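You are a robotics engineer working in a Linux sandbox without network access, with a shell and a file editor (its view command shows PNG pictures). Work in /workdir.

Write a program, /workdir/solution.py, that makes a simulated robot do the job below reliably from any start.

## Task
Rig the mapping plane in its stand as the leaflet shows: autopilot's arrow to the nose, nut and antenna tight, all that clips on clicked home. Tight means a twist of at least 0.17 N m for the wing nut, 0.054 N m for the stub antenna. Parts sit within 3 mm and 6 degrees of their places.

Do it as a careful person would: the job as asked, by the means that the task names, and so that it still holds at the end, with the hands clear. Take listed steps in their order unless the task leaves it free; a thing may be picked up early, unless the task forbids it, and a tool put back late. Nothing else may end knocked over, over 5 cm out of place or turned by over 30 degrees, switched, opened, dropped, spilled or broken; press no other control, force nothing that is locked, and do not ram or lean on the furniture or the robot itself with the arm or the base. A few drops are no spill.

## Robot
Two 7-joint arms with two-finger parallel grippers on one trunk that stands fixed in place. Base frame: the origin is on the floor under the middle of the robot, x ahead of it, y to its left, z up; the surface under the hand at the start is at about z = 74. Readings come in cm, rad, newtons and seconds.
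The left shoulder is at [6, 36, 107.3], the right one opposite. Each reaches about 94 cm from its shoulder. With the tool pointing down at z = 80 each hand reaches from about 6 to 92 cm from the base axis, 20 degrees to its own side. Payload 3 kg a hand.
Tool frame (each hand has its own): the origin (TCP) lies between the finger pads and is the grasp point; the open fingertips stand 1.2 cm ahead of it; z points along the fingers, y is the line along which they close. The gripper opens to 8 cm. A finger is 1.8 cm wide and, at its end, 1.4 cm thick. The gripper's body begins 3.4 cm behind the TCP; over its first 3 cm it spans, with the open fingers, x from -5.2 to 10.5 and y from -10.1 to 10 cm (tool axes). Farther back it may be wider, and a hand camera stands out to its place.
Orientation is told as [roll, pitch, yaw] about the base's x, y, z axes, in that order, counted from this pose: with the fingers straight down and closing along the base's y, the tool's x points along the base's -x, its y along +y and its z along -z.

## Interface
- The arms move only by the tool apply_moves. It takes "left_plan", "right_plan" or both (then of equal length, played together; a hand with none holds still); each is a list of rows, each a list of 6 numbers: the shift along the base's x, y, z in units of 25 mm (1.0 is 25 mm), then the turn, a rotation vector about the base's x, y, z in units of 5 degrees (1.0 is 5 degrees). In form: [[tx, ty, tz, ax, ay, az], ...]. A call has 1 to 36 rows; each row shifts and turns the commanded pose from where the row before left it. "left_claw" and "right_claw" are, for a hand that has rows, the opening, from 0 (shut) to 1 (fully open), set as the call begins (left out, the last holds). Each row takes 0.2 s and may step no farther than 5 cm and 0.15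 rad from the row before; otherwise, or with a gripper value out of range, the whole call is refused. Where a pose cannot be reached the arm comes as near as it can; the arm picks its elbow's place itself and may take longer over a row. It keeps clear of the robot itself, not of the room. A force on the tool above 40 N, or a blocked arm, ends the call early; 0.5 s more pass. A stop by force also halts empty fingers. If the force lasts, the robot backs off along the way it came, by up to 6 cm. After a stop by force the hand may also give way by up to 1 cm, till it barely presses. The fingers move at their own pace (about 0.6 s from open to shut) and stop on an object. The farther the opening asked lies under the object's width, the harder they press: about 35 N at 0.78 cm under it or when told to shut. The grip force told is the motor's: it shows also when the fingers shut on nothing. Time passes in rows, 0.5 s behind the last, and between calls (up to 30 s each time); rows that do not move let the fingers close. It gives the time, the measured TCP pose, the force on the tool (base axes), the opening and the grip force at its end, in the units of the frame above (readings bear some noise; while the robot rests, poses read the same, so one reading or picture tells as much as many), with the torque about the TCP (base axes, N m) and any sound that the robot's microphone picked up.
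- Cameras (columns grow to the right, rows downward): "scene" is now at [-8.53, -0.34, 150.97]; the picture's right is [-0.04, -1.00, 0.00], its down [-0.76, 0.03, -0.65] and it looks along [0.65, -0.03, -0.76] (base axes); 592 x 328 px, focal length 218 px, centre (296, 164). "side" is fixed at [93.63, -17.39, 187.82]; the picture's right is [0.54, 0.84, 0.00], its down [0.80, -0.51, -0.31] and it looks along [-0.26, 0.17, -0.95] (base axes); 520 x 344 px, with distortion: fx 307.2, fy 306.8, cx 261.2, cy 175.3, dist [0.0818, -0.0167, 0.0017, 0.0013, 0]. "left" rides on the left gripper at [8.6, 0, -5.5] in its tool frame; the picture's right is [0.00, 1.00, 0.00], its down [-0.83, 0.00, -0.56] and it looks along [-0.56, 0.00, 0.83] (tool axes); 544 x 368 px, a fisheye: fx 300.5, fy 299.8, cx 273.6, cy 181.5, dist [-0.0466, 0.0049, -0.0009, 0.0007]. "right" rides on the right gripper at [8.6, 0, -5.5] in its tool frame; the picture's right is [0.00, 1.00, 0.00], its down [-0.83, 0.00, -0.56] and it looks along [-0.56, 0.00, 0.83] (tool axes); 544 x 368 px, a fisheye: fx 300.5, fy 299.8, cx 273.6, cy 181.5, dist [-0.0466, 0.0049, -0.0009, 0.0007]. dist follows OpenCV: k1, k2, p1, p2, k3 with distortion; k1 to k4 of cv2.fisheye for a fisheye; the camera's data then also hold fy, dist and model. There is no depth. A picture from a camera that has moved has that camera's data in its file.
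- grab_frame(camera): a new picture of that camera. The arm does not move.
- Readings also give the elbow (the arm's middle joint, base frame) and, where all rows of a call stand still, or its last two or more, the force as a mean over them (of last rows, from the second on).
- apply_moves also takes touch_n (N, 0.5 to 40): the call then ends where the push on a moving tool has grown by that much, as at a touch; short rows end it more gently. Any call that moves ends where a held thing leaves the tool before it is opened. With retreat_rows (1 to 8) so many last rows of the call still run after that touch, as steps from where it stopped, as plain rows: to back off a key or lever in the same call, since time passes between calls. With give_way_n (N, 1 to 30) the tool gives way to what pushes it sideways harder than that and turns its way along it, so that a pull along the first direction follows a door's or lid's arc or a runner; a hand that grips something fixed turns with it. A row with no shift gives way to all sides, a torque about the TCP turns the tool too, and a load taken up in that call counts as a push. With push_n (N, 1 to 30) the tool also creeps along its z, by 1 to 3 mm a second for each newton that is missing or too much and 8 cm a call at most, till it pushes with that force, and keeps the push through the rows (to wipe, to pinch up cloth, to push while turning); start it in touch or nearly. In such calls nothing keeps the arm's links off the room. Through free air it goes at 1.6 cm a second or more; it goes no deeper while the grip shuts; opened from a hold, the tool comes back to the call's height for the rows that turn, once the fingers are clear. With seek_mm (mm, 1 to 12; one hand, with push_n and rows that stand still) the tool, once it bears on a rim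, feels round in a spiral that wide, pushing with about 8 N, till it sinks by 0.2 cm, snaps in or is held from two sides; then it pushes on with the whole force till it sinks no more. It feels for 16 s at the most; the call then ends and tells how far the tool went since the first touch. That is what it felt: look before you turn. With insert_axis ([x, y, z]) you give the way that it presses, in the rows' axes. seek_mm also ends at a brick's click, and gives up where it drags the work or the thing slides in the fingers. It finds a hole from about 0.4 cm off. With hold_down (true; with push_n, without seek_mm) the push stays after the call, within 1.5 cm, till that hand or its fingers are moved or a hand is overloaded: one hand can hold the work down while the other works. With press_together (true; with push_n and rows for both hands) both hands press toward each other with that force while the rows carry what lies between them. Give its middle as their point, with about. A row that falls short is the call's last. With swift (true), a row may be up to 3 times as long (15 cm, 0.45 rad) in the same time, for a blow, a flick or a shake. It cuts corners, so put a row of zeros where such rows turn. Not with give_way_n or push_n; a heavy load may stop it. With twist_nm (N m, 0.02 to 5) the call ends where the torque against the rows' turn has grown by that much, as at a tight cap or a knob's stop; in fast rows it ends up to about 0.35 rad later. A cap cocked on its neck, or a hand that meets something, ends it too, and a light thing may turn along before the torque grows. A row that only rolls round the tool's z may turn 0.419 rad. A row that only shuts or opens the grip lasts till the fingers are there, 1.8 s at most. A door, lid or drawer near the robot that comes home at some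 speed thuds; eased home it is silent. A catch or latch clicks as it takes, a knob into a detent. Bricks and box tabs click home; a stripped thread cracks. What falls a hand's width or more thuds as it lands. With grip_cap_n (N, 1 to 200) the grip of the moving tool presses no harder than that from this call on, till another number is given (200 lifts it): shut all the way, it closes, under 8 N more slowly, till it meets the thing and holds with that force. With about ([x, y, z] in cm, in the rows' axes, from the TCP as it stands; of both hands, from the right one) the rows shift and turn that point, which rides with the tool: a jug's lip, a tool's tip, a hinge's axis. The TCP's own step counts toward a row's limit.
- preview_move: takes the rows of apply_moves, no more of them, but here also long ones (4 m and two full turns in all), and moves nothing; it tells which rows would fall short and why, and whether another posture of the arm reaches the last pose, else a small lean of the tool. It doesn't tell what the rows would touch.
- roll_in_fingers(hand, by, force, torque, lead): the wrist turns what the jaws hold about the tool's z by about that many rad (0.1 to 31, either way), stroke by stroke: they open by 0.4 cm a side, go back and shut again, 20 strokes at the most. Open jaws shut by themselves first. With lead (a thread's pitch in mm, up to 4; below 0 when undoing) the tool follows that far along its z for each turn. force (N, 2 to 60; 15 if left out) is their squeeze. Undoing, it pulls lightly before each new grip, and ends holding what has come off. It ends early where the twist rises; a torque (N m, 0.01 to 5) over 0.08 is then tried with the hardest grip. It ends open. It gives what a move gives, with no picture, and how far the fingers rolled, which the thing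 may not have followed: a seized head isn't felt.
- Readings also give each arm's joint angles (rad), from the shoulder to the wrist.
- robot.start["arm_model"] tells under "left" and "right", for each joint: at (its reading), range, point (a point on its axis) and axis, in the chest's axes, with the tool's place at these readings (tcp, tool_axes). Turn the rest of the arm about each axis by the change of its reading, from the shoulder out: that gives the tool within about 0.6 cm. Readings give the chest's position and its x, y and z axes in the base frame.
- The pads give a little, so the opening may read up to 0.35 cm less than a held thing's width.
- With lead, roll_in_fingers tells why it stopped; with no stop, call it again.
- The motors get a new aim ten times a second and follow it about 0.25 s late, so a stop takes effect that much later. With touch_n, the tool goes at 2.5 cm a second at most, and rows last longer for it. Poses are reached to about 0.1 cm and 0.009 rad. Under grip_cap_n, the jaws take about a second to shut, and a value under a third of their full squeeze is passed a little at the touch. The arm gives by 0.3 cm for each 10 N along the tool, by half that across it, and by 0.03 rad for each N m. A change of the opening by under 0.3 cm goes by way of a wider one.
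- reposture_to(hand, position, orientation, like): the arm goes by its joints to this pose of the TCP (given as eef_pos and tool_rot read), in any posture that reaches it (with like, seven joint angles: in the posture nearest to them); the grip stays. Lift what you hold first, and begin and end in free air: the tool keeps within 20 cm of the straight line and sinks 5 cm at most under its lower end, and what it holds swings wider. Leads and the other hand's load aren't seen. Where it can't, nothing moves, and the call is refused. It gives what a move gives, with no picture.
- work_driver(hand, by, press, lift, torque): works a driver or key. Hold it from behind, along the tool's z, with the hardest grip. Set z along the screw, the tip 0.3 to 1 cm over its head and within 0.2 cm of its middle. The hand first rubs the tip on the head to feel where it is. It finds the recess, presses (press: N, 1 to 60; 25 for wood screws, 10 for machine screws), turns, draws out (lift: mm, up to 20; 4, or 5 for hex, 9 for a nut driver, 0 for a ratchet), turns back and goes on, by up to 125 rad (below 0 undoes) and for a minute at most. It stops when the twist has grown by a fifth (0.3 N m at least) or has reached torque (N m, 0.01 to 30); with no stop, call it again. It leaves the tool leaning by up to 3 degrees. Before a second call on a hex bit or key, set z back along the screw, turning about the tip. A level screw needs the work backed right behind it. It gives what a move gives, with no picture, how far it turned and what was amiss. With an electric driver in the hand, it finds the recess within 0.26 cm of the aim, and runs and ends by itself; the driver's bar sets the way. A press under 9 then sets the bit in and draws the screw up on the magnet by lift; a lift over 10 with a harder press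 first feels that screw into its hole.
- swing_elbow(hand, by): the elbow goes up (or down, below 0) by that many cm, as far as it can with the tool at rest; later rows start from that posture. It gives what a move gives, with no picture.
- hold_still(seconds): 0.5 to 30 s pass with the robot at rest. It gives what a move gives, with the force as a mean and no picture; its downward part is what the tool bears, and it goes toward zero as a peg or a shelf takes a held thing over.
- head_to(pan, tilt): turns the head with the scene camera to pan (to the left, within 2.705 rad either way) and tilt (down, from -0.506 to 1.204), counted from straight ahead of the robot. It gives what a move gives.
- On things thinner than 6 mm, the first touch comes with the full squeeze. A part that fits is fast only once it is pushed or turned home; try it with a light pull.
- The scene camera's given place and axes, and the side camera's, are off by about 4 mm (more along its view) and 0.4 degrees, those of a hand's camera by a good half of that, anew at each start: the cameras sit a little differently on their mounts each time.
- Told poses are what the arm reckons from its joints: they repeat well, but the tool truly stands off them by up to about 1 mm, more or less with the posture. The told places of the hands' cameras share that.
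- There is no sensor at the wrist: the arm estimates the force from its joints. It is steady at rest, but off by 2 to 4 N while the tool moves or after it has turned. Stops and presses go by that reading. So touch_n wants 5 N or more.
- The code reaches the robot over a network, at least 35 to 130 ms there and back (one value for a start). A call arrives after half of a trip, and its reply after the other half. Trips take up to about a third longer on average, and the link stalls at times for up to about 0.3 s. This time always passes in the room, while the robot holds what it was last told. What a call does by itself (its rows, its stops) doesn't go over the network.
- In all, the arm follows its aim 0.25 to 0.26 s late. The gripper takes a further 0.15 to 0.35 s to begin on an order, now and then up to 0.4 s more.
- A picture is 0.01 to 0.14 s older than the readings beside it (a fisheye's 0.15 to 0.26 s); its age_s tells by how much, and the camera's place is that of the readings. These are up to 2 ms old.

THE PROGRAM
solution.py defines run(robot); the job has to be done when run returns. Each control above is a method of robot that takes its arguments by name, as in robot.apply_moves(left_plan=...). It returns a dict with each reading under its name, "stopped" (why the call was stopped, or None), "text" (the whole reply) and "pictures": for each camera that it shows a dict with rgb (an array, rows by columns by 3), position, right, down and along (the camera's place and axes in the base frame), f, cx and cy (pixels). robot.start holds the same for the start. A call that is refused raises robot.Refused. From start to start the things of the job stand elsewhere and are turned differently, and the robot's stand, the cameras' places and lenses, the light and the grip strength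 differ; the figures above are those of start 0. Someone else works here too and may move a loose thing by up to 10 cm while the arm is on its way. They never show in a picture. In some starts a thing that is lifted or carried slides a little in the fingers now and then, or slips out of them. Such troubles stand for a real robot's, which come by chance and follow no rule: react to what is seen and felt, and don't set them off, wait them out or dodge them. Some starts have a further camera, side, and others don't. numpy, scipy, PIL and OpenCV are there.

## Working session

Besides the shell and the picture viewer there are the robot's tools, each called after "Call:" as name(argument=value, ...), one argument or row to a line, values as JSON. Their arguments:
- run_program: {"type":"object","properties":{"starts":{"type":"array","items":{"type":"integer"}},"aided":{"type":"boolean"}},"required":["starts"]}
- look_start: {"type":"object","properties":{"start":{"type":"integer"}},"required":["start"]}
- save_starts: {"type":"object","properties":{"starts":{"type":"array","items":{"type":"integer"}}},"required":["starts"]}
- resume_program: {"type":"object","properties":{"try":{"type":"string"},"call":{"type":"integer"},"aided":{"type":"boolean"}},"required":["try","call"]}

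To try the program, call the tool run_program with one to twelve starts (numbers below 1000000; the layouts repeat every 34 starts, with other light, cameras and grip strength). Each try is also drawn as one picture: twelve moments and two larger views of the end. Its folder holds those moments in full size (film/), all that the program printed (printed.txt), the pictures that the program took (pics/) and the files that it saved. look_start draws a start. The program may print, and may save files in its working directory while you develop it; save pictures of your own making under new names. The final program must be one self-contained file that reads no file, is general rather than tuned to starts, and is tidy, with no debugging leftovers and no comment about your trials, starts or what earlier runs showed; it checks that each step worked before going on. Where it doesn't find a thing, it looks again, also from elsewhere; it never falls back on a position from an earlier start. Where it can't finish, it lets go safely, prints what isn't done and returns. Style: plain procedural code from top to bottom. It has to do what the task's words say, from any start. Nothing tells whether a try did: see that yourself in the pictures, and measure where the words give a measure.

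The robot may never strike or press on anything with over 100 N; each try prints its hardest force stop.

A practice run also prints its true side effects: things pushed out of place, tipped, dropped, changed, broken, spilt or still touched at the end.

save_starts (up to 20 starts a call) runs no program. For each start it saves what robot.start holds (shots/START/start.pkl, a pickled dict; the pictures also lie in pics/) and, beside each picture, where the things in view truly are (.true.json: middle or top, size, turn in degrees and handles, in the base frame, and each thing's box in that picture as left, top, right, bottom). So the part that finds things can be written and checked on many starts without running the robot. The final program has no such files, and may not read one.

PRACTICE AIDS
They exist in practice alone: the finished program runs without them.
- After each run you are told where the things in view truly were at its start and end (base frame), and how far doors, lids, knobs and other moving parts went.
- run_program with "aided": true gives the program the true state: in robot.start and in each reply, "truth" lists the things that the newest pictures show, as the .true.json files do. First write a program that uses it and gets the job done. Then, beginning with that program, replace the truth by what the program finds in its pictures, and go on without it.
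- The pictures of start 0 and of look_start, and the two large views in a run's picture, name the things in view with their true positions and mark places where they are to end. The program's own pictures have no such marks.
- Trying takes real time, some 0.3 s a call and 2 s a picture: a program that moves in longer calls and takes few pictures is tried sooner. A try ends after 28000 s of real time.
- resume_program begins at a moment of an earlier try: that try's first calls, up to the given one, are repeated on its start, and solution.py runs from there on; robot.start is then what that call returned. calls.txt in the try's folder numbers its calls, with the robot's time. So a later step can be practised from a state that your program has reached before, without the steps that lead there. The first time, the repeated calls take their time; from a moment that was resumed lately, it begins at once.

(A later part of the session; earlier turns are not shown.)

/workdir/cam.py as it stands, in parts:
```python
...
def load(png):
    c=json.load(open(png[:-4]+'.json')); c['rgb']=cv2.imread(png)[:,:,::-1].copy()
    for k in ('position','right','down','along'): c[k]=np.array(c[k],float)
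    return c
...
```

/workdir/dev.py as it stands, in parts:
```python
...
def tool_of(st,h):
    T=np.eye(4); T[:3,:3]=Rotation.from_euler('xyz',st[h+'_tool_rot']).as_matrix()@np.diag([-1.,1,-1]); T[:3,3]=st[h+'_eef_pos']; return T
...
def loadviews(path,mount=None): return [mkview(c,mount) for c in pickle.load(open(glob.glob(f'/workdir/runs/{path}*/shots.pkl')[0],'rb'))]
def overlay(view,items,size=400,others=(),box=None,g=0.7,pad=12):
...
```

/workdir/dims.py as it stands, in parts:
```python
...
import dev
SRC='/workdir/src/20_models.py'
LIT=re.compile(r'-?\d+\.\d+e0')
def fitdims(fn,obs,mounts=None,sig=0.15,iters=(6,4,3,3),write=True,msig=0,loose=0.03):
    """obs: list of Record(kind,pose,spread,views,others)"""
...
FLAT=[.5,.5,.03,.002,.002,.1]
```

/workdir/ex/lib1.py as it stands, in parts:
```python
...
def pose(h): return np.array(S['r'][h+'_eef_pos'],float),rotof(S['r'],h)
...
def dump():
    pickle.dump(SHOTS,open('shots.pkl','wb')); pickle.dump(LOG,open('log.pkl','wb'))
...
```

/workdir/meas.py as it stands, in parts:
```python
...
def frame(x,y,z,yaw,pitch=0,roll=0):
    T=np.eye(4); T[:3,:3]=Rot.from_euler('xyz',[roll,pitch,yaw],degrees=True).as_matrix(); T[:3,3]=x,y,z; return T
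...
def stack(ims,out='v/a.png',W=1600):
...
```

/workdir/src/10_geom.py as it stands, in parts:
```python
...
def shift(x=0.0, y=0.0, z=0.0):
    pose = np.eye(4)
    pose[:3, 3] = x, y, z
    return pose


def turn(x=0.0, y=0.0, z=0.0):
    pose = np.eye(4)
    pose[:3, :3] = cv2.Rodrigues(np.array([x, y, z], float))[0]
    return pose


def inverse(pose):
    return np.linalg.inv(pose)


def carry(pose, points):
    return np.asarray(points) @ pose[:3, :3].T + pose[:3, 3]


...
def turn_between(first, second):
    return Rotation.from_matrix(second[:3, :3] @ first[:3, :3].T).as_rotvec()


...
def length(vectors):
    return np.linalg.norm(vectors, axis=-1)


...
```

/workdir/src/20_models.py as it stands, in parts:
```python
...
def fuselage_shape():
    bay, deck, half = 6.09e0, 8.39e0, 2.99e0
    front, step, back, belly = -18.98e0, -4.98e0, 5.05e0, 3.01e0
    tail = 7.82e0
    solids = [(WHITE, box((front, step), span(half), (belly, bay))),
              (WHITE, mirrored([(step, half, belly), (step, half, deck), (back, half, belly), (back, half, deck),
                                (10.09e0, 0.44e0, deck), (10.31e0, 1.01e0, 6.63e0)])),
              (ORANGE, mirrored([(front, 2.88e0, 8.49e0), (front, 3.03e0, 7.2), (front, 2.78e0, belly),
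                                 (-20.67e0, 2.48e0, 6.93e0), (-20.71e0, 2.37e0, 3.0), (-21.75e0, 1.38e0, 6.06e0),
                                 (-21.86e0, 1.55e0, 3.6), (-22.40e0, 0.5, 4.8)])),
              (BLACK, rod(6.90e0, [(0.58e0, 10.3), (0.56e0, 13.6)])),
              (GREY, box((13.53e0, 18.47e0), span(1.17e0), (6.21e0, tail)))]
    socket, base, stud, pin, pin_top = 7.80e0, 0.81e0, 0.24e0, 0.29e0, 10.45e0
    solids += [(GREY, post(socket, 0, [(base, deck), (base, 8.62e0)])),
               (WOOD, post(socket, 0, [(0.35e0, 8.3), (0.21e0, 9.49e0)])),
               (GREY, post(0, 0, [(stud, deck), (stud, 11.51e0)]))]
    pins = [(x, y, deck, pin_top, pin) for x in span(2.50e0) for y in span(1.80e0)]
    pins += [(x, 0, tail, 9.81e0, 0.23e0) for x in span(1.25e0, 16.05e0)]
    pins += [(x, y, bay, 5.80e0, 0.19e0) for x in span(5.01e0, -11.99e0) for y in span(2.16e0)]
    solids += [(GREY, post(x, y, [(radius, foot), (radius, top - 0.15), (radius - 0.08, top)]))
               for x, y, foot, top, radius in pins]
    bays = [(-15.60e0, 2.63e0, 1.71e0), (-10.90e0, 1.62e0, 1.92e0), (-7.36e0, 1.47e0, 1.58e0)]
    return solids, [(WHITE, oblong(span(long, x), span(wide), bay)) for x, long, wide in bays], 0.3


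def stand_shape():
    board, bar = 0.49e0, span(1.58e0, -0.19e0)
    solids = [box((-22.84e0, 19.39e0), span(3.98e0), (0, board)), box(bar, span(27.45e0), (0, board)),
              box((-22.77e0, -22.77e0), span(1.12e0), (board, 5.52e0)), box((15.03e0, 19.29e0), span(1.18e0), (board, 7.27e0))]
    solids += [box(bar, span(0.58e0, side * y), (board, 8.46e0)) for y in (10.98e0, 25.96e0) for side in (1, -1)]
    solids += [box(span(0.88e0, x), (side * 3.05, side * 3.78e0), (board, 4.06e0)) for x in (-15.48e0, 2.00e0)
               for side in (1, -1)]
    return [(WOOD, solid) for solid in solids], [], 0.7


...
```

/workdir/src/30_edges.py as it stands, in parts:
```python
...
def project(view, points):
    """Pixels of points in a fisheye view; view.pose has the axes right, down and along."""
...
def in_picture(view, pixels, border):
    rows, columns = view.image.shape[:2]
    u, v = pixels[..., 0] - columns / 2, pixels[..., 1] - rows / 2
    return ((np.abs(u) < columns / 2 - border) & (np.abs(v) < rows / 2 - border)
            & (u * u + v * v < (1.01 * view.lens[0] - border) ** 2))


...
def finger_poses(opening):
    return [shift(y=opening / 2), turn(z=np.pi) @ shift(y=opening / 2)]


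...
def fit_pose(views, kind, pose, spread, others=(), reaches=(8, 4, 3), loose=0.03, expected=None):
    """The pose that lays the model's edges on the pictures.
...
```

View /workdir/v/a.png

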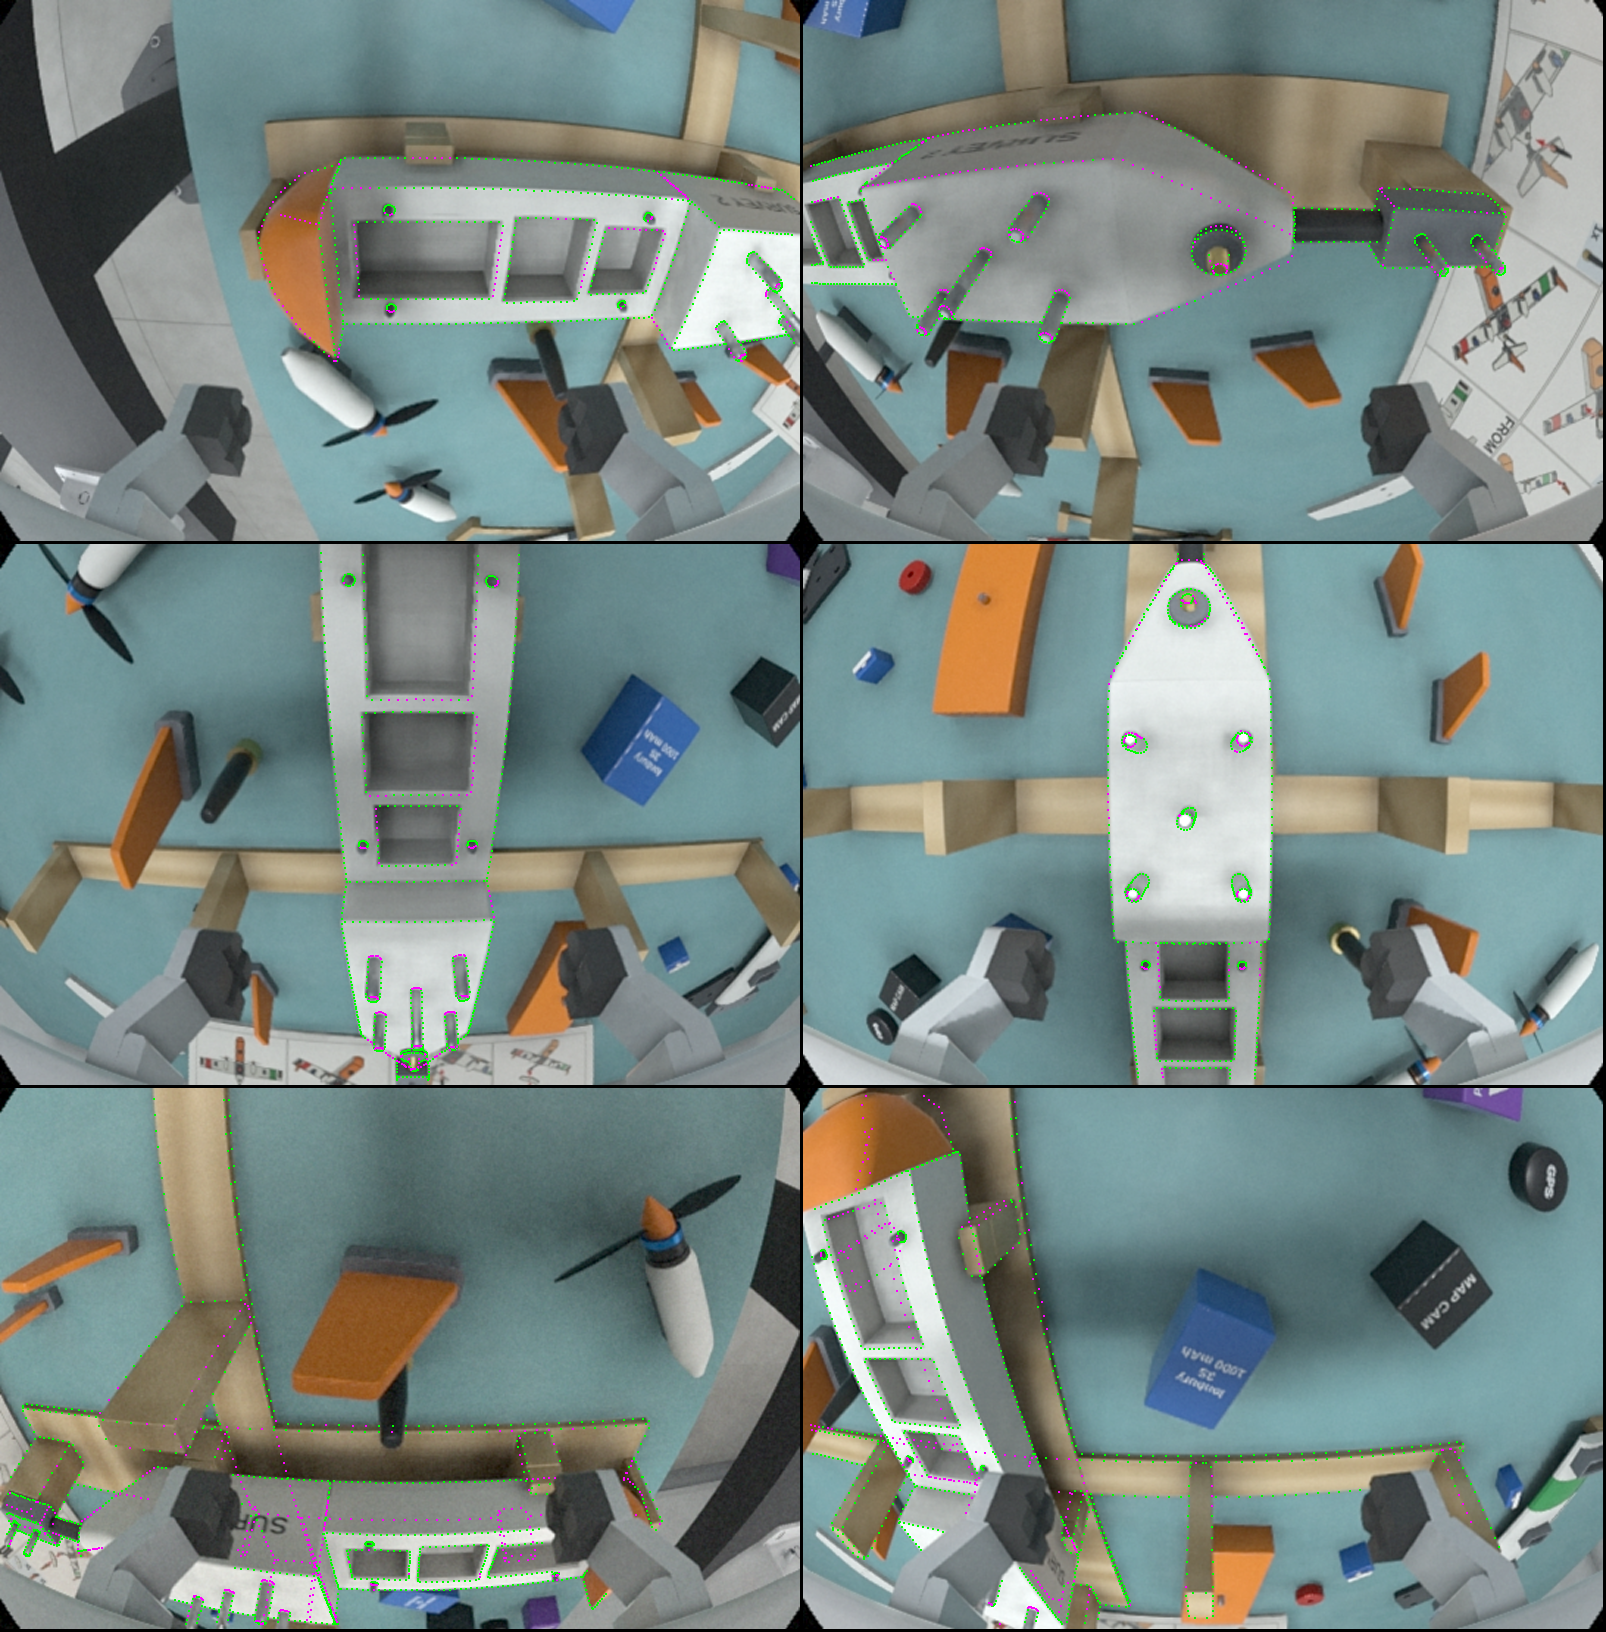

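```bash
cd /workdir; python3 - <<'E'
import re
p='src/20_models.py'; t=open(p).read()
def rep(a,b):
    global t
    assert a in t,a
    t=t.replace(a,b)
rep('bay, 5.80e0, 0.19e0','bay, 6.55e0, 0.18e0')
rep('(0.35e0, 8.3), (0.21e0, 9.49e0)','(0.25e0, 8.6), (0.25e0, 9.4e0)')
rep('-22.77e0, -22.77e0','-22.9e0, -22.2e0')
rep('3.03e0, 7.2)','3.0e0, 8.1)')
rep('(-20.67e0, 2.48e0, 6.93e0), (-20.71e0, 2.37e0, 3.0)','(-20.67e0, 2.3e0, 7.6e0), (-20.71e0, 2.37e0, 3.6)')
rep('(-21.75e0, 1.38e0, 6.06e0)','(-21.75e0, 1.38e0, 6.6e0)');rep('1.55e0, 3.6)','1.45e0, 4.3)');rep('0.5, 4.8)','0.5, 5.4)')
rep('(board, 7.27e0)','(board, 6.2e0)');rep('(board, 5.52e0)','(board, 6.0e0)')
open(p,'w').write(t)
E
cat > d1.py <<'E'
from dims import *
M,F=pickle.load(open('m0.pkl','rb'))
V=loadviews('004',M)
vs=[V[i] for i in list(range(25))+[37,38,52,53,54,55,56,57]]
o=Record(kind='fuselage',pose=F,spread=[.5,.5,.0001,.0001,.0001,.1],views=vs,others=[('stand',F)])
fitdims('fuselage_shape',[o],M,sig=0.2,iters=(6,4,3,3),msig=1); F=o.pose
for h in M: print(h,(inverse(MOUNT)@M[h])[:3,3],turn_between(MOUNT,M[h]))
s=Record(kind='stand',pose=o.pose,spread=[1e-4]*6,views=vs+[V[31],V[32],V[50]],others=[('fuselage',o.pose)])
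fitdims('stand_shape',[s],M,sig=0.4,iters=(10,6,4,3,3))
pickle.dump((M,o.pose),open('m0.pkl','wb'))
E
cat > d2.py <<'E'
from dims import *
M,F=pickle.load(open('m0.pkl','rb'))
V=loadviews('004',M); V5=loadviews('005',M)
W=[('fuselage',F),('stand',F),('battery',frame(50.7,21.3,74,-26)),('camera',frame(47.4,30.6,74,51)),('autopilot',frame(38.3,31.4,74,269)),('hatch',frame(72.7,22.3,74,-5)),('gps',frame(42,36.6,74,0)),
('green wing',frame(71.9,51,76.2,-1,2.5,0)@frame(0,0,0,90)@shift(0,-14.25,-1.1)),('red wing',frame(55.5,-41.6,75.9,-162,4,0)@frame(0,0,0,90)@shift(0,14.25,-1.1)),
('clamp',frame(81.4,44.6,74,-55)),('nut',frame(77,30.2,74,0)),('servo',frame(63.1,43.6,74,201)),('servo',frame(70.4,32.7,74,-57)),
('pod',frame(40,-2.9,74,125)@shift(1.8)),('pod',frame(45.7,-18.6,74,-50)@shift(1.8)),('winglet',frame(66.1,-4.9,74,-6)),('winglet',frame(73.1,-2.6,74,22)),
('fin',frame(52.3,-2.6,74,-7)),('tailplane',frame(87.2,-25.7,74,128)),('antenna',frame(52.4,1.3,74,0)),('rest',frame(59.1,-34.1,74,-18)),('leaflet',frame(82.3,7.45,74,-0.8))]
if os.path.exists('w0.pkl'): W=pickle.load(open('w0.pkl','rb'))
obs=[]
for i,(k,p) in enumerate(W):
    c=carry(p,MODELS[k].middle); d=[length(v.pose[:3,3]-c)+(0 if in_picture(v,project(v,c),15) else 100) for v in V]
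    vs=[V[j] for j in np.argsort(d)[:10] if d[j]<max(min(d)*1.7,24)]
    obs.append(Record(kind=k,pose=p,spread=[.3,.3,.3,.05,.05,.1] if k.endswith('wing') else FLAT,views=vs,others=[w for j,w in enumerate(W) if j!=i]))
ims=[]
for fn in sys.argv[1:]:
    oo=[o for o in obs if o.kind.split()[-1]==fn]
    for o in oo: o.pose=fit_pose(o.views,o.kind,o.pose,o.spread,o.others,(12,8,5))
    if fn=='pod':
        for i in (49,50):
            T=tool_of(V5[i].state,'right'); oo.append(Record(kind='pod',pose=T@turn(y=np.pi)@shift(1.8,0,-2.4),spread=[.1,.1,.1,.02,.02,.02],views=[V5[i]],others=[('finger',T@f) for f in finger_poses(2.26)]))
    fitdims(fn+'_shape',oo,sig=0.15,iters=(6,4,3,3,3))
    for o in oo:
        for v in o.views[:3 if len(oo)==1 else 2]: ims.append(overlay(v,[(o.kind,o.pose)],790 if fn=='wing' else 390 if fn in('pod','hatch','tailplane') else 260,o.others))
pickle.dump([(o.kind,o.pose) for o in obs],open('w0.pkl','wb'))
stack(ims)
E
python3 d1.py; python3 d2.py battery camera autopilot gps nut clamp servo winglet fin antenna hatch tailplane rest
```

```text
fuselage_shape views 33 view offsets rms [0.016 0.017 0.013]
   6.09>6.12 8.39>8.42 2.99>2.99 -18.98>-18.98 -4.98>-4.98 5.05>5.05 3.01>3.05 7.82>7.85 10.09>10.09 0.44>0.42 10.31>10.31 1.01>1.02 6.63>6.68 2.88>2.59 8.49>8.53 3>3.03 2.78>2.87 -20.67>-20.74 2.3>1.92 7.6>7.60 -20.71>-20.52 2.37>2.34 -21.75>-21.56 1.38>1.32 6.6>6.52 -21.86>-21.82 1.45>1.42 -22.4>-22.30 6.9>6.94 0.58>0.58 0.56>0.56 13.53>13.53 18.47>18.47 1.17>1.17 6.21>6.24 7.8>7.80 0.81>0.81 0.24>0.24 0.29>0.29 10.45>10.49 8.62>8.65 0.25>0.31 0.25>0.21 9.4>9.53 11.51>11.54 2.5>2.50 1.8>1.80 9.81>9.84 0.23>0.23 1.25>1.25 16.05>16.05 6.55>6.70 0.18>0.18 5.01>5.00 -11.99>-11.99 2.16>2.15 -15.6>-15.61 2.63>2.63 1.71>1.71 -10.9>-10.90 1.62>1.62 1.92>1.92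 -7.36>-7.35 1.47>1.47 1.58>1.58
   pose [60.501 10.004 74.   ] [ 0.001  0.002 -0.025]
left [ 0.003 -0.042  0.164] [-0.001  0.002  0.005]
right [ 0.323 -0.041  0.2  ] [ 0.003  0.    -0.   ]
stand_shape views 35 view offsets rms [0.02  0.021 0.015]
   0.49>0.50 1.58>1.58 -0.19>-0.19 -22.84>-22.84 19.39>19.40 3.98>3.98 27.45>27.46 -22.9>-22.75 -22.2>-22.07 1.12>1.17 6>5.71 15.03>15.03 19.29>19.30 1.18>1.18 6.2>6.11 0.58>0.58 8.46>8.48 10.98>10.99 25.96>25.97 0.88>0.88 3.78>3.78 4.06>4.08 -15.48>-15.48 2>2.00
   pose [60.501 10.004 74.   ] [ 0.002 -0.    -0.021]
battery_shape views 10 view offsets rms [0.022 0.013 0.012]
   2.6>2.56 1.6>1.57 3.4>3.31
   pose [50.692 21.351 73.935] [  0.133  -0.186 -26.39 ]
camera_shape views 9 view offsets rms [0.016 0.022 0.005]
   1.5>1.47 1.8>1.76 3.4>3.31
   pose [47.399 30.672 73.933] [-0.01  -0.073 51.133]
autopilot_shape views 7 view offsets rms [0.008 0.018 0.008]
   3.25>3.24 -1.2>-1.14 0.25>0.31 0.9>0.93 1.4>1.37 1.5>1.46
   pose [38.335 31.377 73.948] [  0.069   0.185 -91.309]
gps_shape views 8 view offsets rms [0.015 0.019 0.01 ]
   1.6>1.56 1.1>1.27 1.3>1.30 1.4>1.40
   pose [41.954 36.582 73.946] [-0.067  0.012  0.866]
nut_shape views 10 view offsets rms [0.015 0.015 0.009]
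   1.24>1.25 1.5>1.43 0.85>0.84 0.3>0.42 0.25>0.26
   pose [76.994 30.242 73.9  ] [ 0.021 -0.059  1.836]
clamp_shape views 7 view offsets rms [0.012 0.014 0.012]
   0.8>0.77 2.5>2.50 1.8>1.79 3.8>3.81 2.7>2.70 0.8>0.81 0.31>0.39
   pose [81.385 44.645 73.949] [  0.003   0.064 -55.165]
servo_shape views 15 view offsets rms [0.019 0.017 0.014]
   2.4>2.32 1.15>1.12 0.6>0.56 1>1.01 0>-0.02 0.2>0.20 2.55>2.68 2.7>2.69
   pose [63.043 43.597 73.959] [   0.008    0.027 -159.41 ]
   pose [70.395 32.733 73.955] [  0.078   0.046 -57.286]
winglet_shape views 17 view offsets rms [0.017 0.03  0.011]
   1.2>0.90 5.5>5.38 2.2>1.96 0.6>0.58 -2>-1.94 1.8>1.96 2.5>2.71 0.6>0.81 0.3>0.23
   pose [66.015 -5.027 73.958] [ 0.058 -0.071 -6.7  ]
   pose [72.606 -2.043 73.955] [ 0.08  -0.077  9.015]
fin_shape views 10 view offsets rms [0.018 0.018 0.016]
   1.5>1.38 8.2>8.14 2.6>2.38 0.9>0.90 0.3>0.42 -2.35>-2.22 2>2.24 2.65>2.82 0.4>0.61 0.32>0.28
   pose [52.088 -2.572 73.908] [ 0.065 -0.046 -6.608]
antenna_shape views 10 view offsets rms [0.017 0.009 0.009]
   0.83>0.85 1.2>1.11 0.6>0.59 0.55>0.58 0.42>0.40 5.7>5.78 0.25>0.34
   pose [52.408  1.352 73.927] [ 0.021 -0.061 -1.887]
hatch_shape views 9 view offsets rms [0.009 0.015 0.013]
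   2.4>2.33 0.25>0.28 6.9>6.89 2.8>2.76 0>0.01 3.3>3.07
   pose [72.685 22.33  73.908] [ 0.143  0.011 -5.164]
tailplane_shape views 1 view offsets rms [0. 0. 0.]
   0.8>0.22 -2.5>-2.63 1.4>1.44 -0.1>-0.24 8.8>9.09 2.5>2.53 8.8>9.07 0.29>0.34 1.3>1.30
   pose [ 87.576 -25.608  74.023] [ -0.039   0.034 127.73 ]
rest_shape views 3 view offsets rms [0.002 0.004 0.003]
   0.6>0.68 3.5>3.39 1.5>1.50 9.5>9.51 0.8>0.79 0.4>0.41
   pose [ 58.772 -33.722  73.984] [ -0.033  -0.036 -18.761]
```

View /workdir/v/a.png

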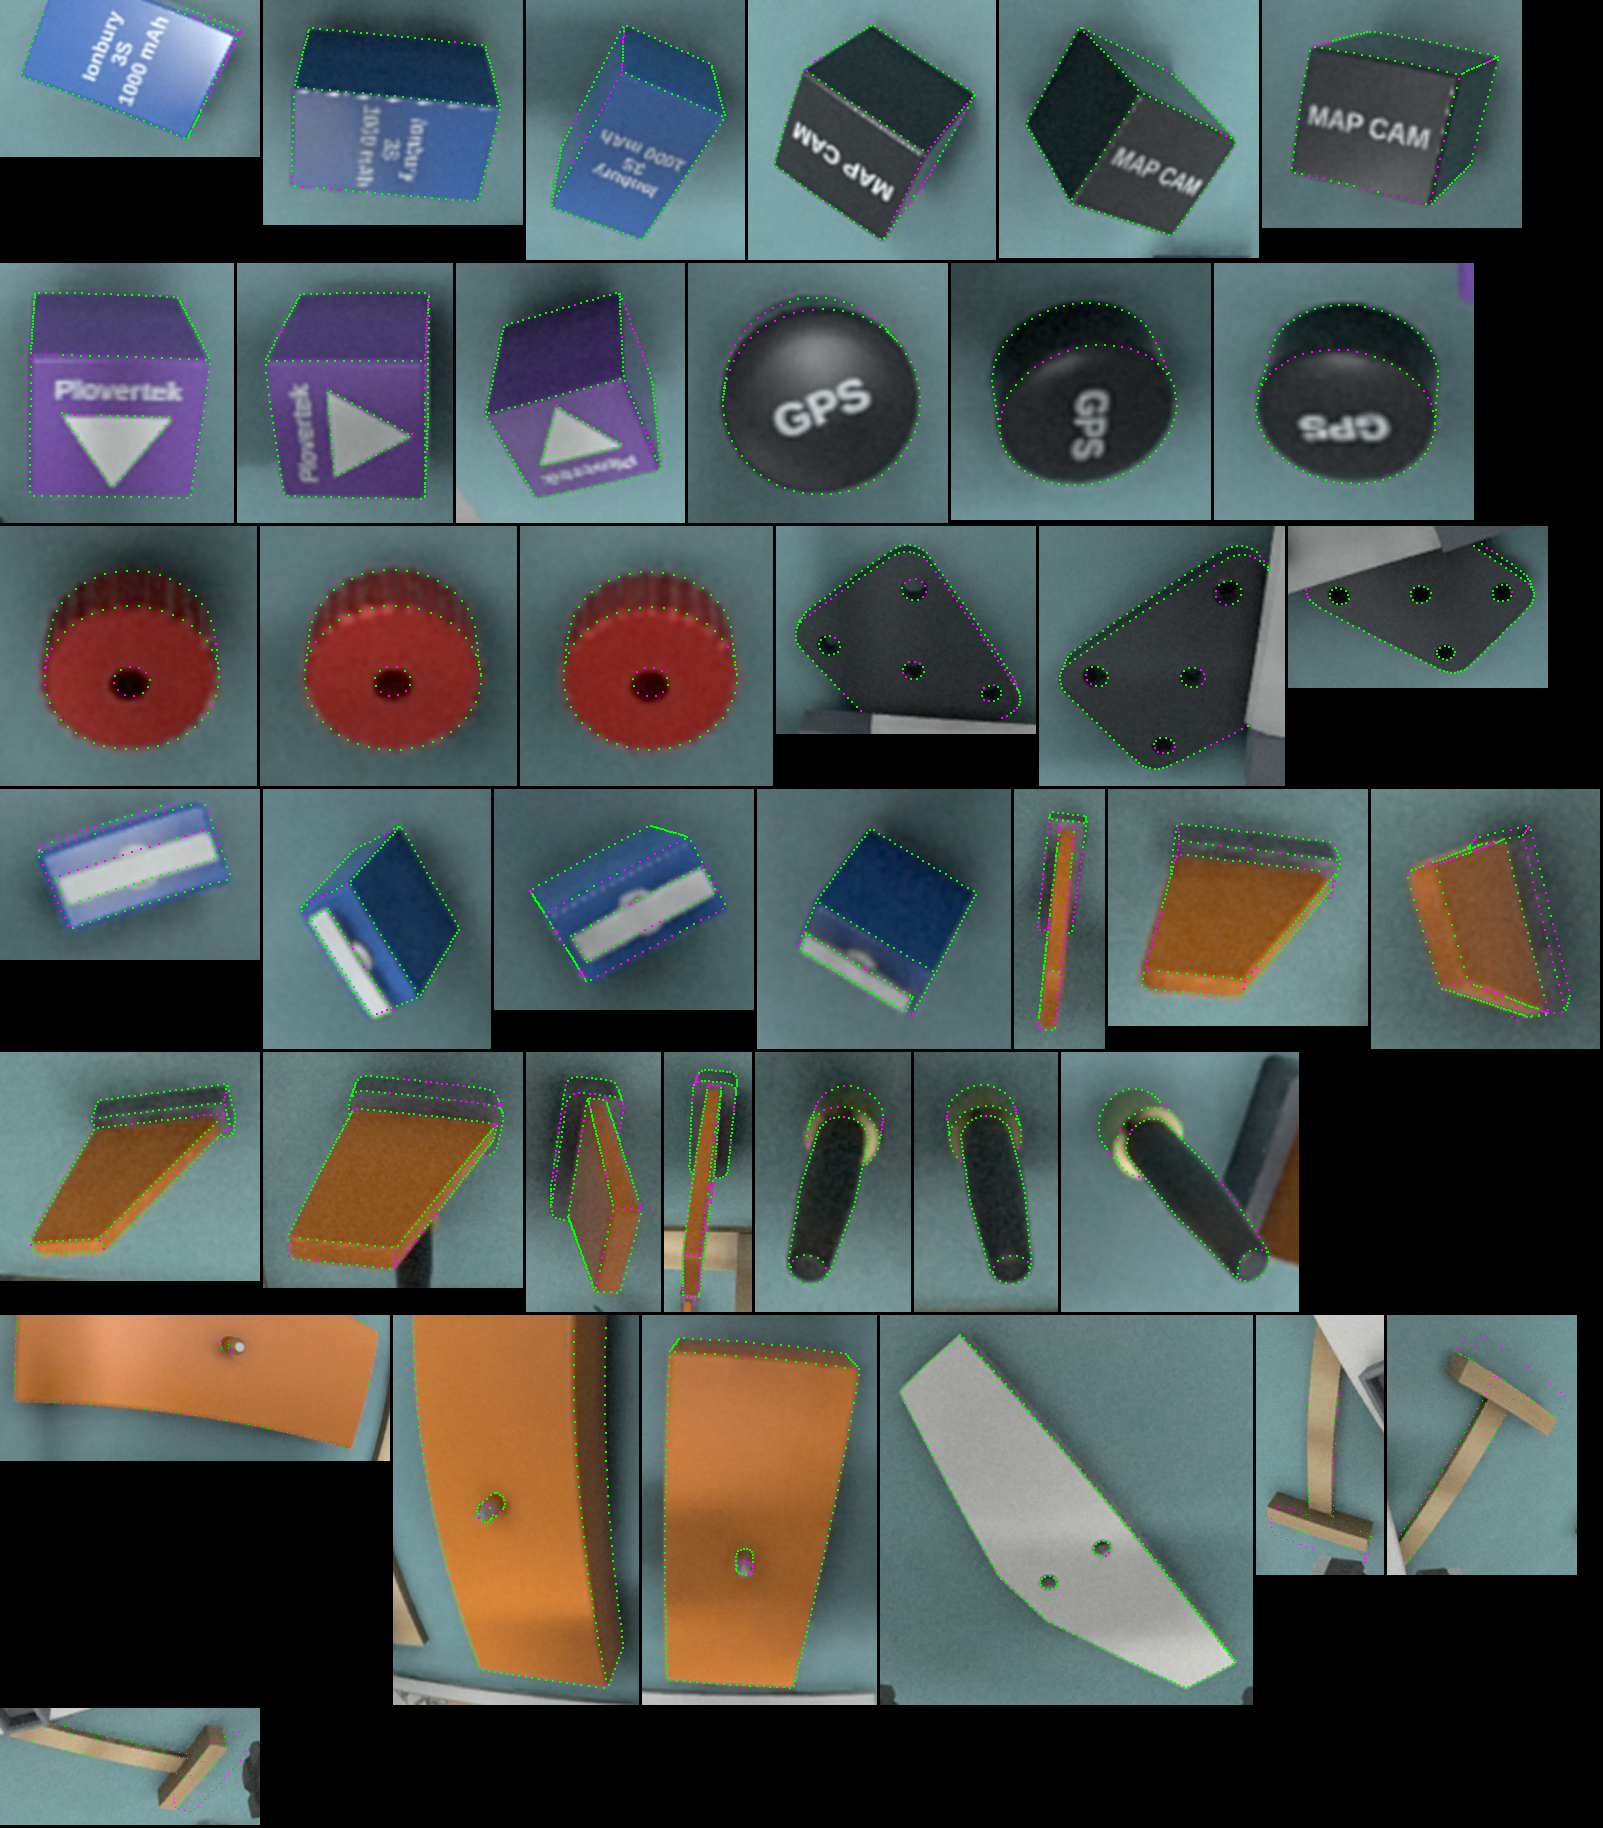

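```bash
cd /workdir && ls -la . src ex runs | head -100 && wc -l src/* *.py
```

```text
.:
total 528
drwxr-xr-x  9 agent agent   4096 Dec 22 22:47 .
drwxr-xr-x 22 root  root    4096 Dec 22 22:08 ..
-rw-r--r--  1 agent agent   2959 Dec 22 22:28 ba.py
-rw-r--r--  1 agent agent   3393 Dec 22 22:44 ba2.py
-rw-r--r--  1 agent agent   2190 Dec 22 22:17 cam.py
-rw-r--r--  1 agent agent    675 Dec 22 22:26 crop.py
-rw-r--r--  1 agent agent    593 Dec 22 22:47 d1.py
-rw-r--r--  1 agent agent   2099 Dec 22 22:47 d2.py
-rw-r--r--  1 agent agent   1993 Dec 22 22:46 dev.py
-rw-r--r--  1 agent agent   2926 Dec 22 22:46 dims.py
drwxr-xr-x  2 agent agent   4096 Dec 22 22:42 ex
-rw-r--r--  1 agent agent    246 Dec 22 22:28 he0.pkl
-rw-r--r--  1 agent agent    793 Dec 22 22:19 leaf.py
-rw-r--r--  1 agent agent 430438 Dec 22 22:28 m.pkl
-rw-r--r--  1 agent agent    619 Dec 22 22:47 m0.pkl
-rw-r--r--  1 agent agent   2193 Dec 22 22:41 meas.py
drwxr-xr-x  2 agent agent   4096 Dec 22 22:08 pics
drwxr-xr-x  9 agent agent   4096 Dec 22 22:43 runs
-rw-r--r--  1 agent agent   1114 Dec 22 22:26 sh.py
drwxr-xr-x 36 agent agent   4096 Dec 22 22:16 shots
-rw-r--r--  1 agent agent   3159 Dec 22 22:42 solution.py
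drwxr-xr-x  2 agent agent   4096 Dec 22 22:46 src
drwxr-xr-x  3 agent agent   4096 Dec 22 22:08 start0
-rw-r--r--  1 agent agent    998 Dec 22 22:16 tr.py
-rw-r--r--  1 agent agent    685 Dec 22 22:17 up.py
drwxr-xr-x  2 agent agent   4096 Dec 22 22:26 v
-rw-r--r--  1 agent agent   3739 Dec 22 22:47 w0.pkl

ex:
total 32
drwxr-xr-x 2 agent agent 4096 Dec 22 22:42 .
drwxr-xr-x 9 agent agent 4096 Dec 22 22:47 ..
-rw-r--r-- 1 agent agent  674 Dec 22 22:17 e1.py
-rw-r--r-- 1 agent agent 1886 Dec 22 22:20 e2.py
-rw-r--r-- 1 agent agent 2501 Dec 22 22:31 e3.py
-rw-r--r-- 1 agent agent  773 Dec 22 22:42 e4.py
-rw-r--r-- 1 agent agent 1397 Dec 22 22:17 lib0.py
-rw-r--r-- 1 agent agent 2386 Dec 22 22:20 lib1.py

runs:
total 36
drwxr-xr-x 9 agent agent 4096 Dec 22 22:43 .
drwxr-xr-x 9 agent agent 4096 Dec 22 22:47 ..
drwxr-xr-x 4 agent agent 4096 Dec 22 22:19 003_start0
drwxr-xr-x 4 agent agent 4096 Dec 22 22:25 004_start0
drwxr-xr-x 4 agent agent 4096 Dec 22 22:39 005_start0
drwxr-xr-x 4 agent agent 4096 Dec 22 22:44 006_start1
drwxr-xr-x 4 agent agent 4096 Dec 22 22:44 006_start2
drwxr-xr-x 4 agent agent 4096 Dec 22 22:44 006_start3
drwxr-xr-x 4 agent agent 4096 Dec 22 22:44 006_start4

src:
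total 40
drwxr-xr-x 2 agent agent 4096 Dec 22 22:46 .
drwxr-xr-x 9 agent agent 4096 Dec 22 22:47 ..
-rw-r--r-- 1 agent agent  657 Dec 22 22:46 00_head.py
-rw-r--r-- 1 agent agent 6801 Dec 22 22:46 10_geom.py
-rw-r--r-- 1 agent agent 9113 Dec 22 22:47 20_models.py
-rw-r--r-- 1 agent agent 7090 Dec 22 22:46 30_edges.py
   18 src/00_head.py
  177 src/10_geom.py
  180 src/20_models.py
  139 src/30_edges.py
   46 ba.py
   52 ba2.py
   45 cam.py
   14 crop.py
   10 d1.py
   26 d2.py
   30 dev.py
   43 dims.py
   13 leaf.py
   36 meas.py
   21 sh.py
   59 solution.py
   17 tr.py
   15 up.py
  941 total
```

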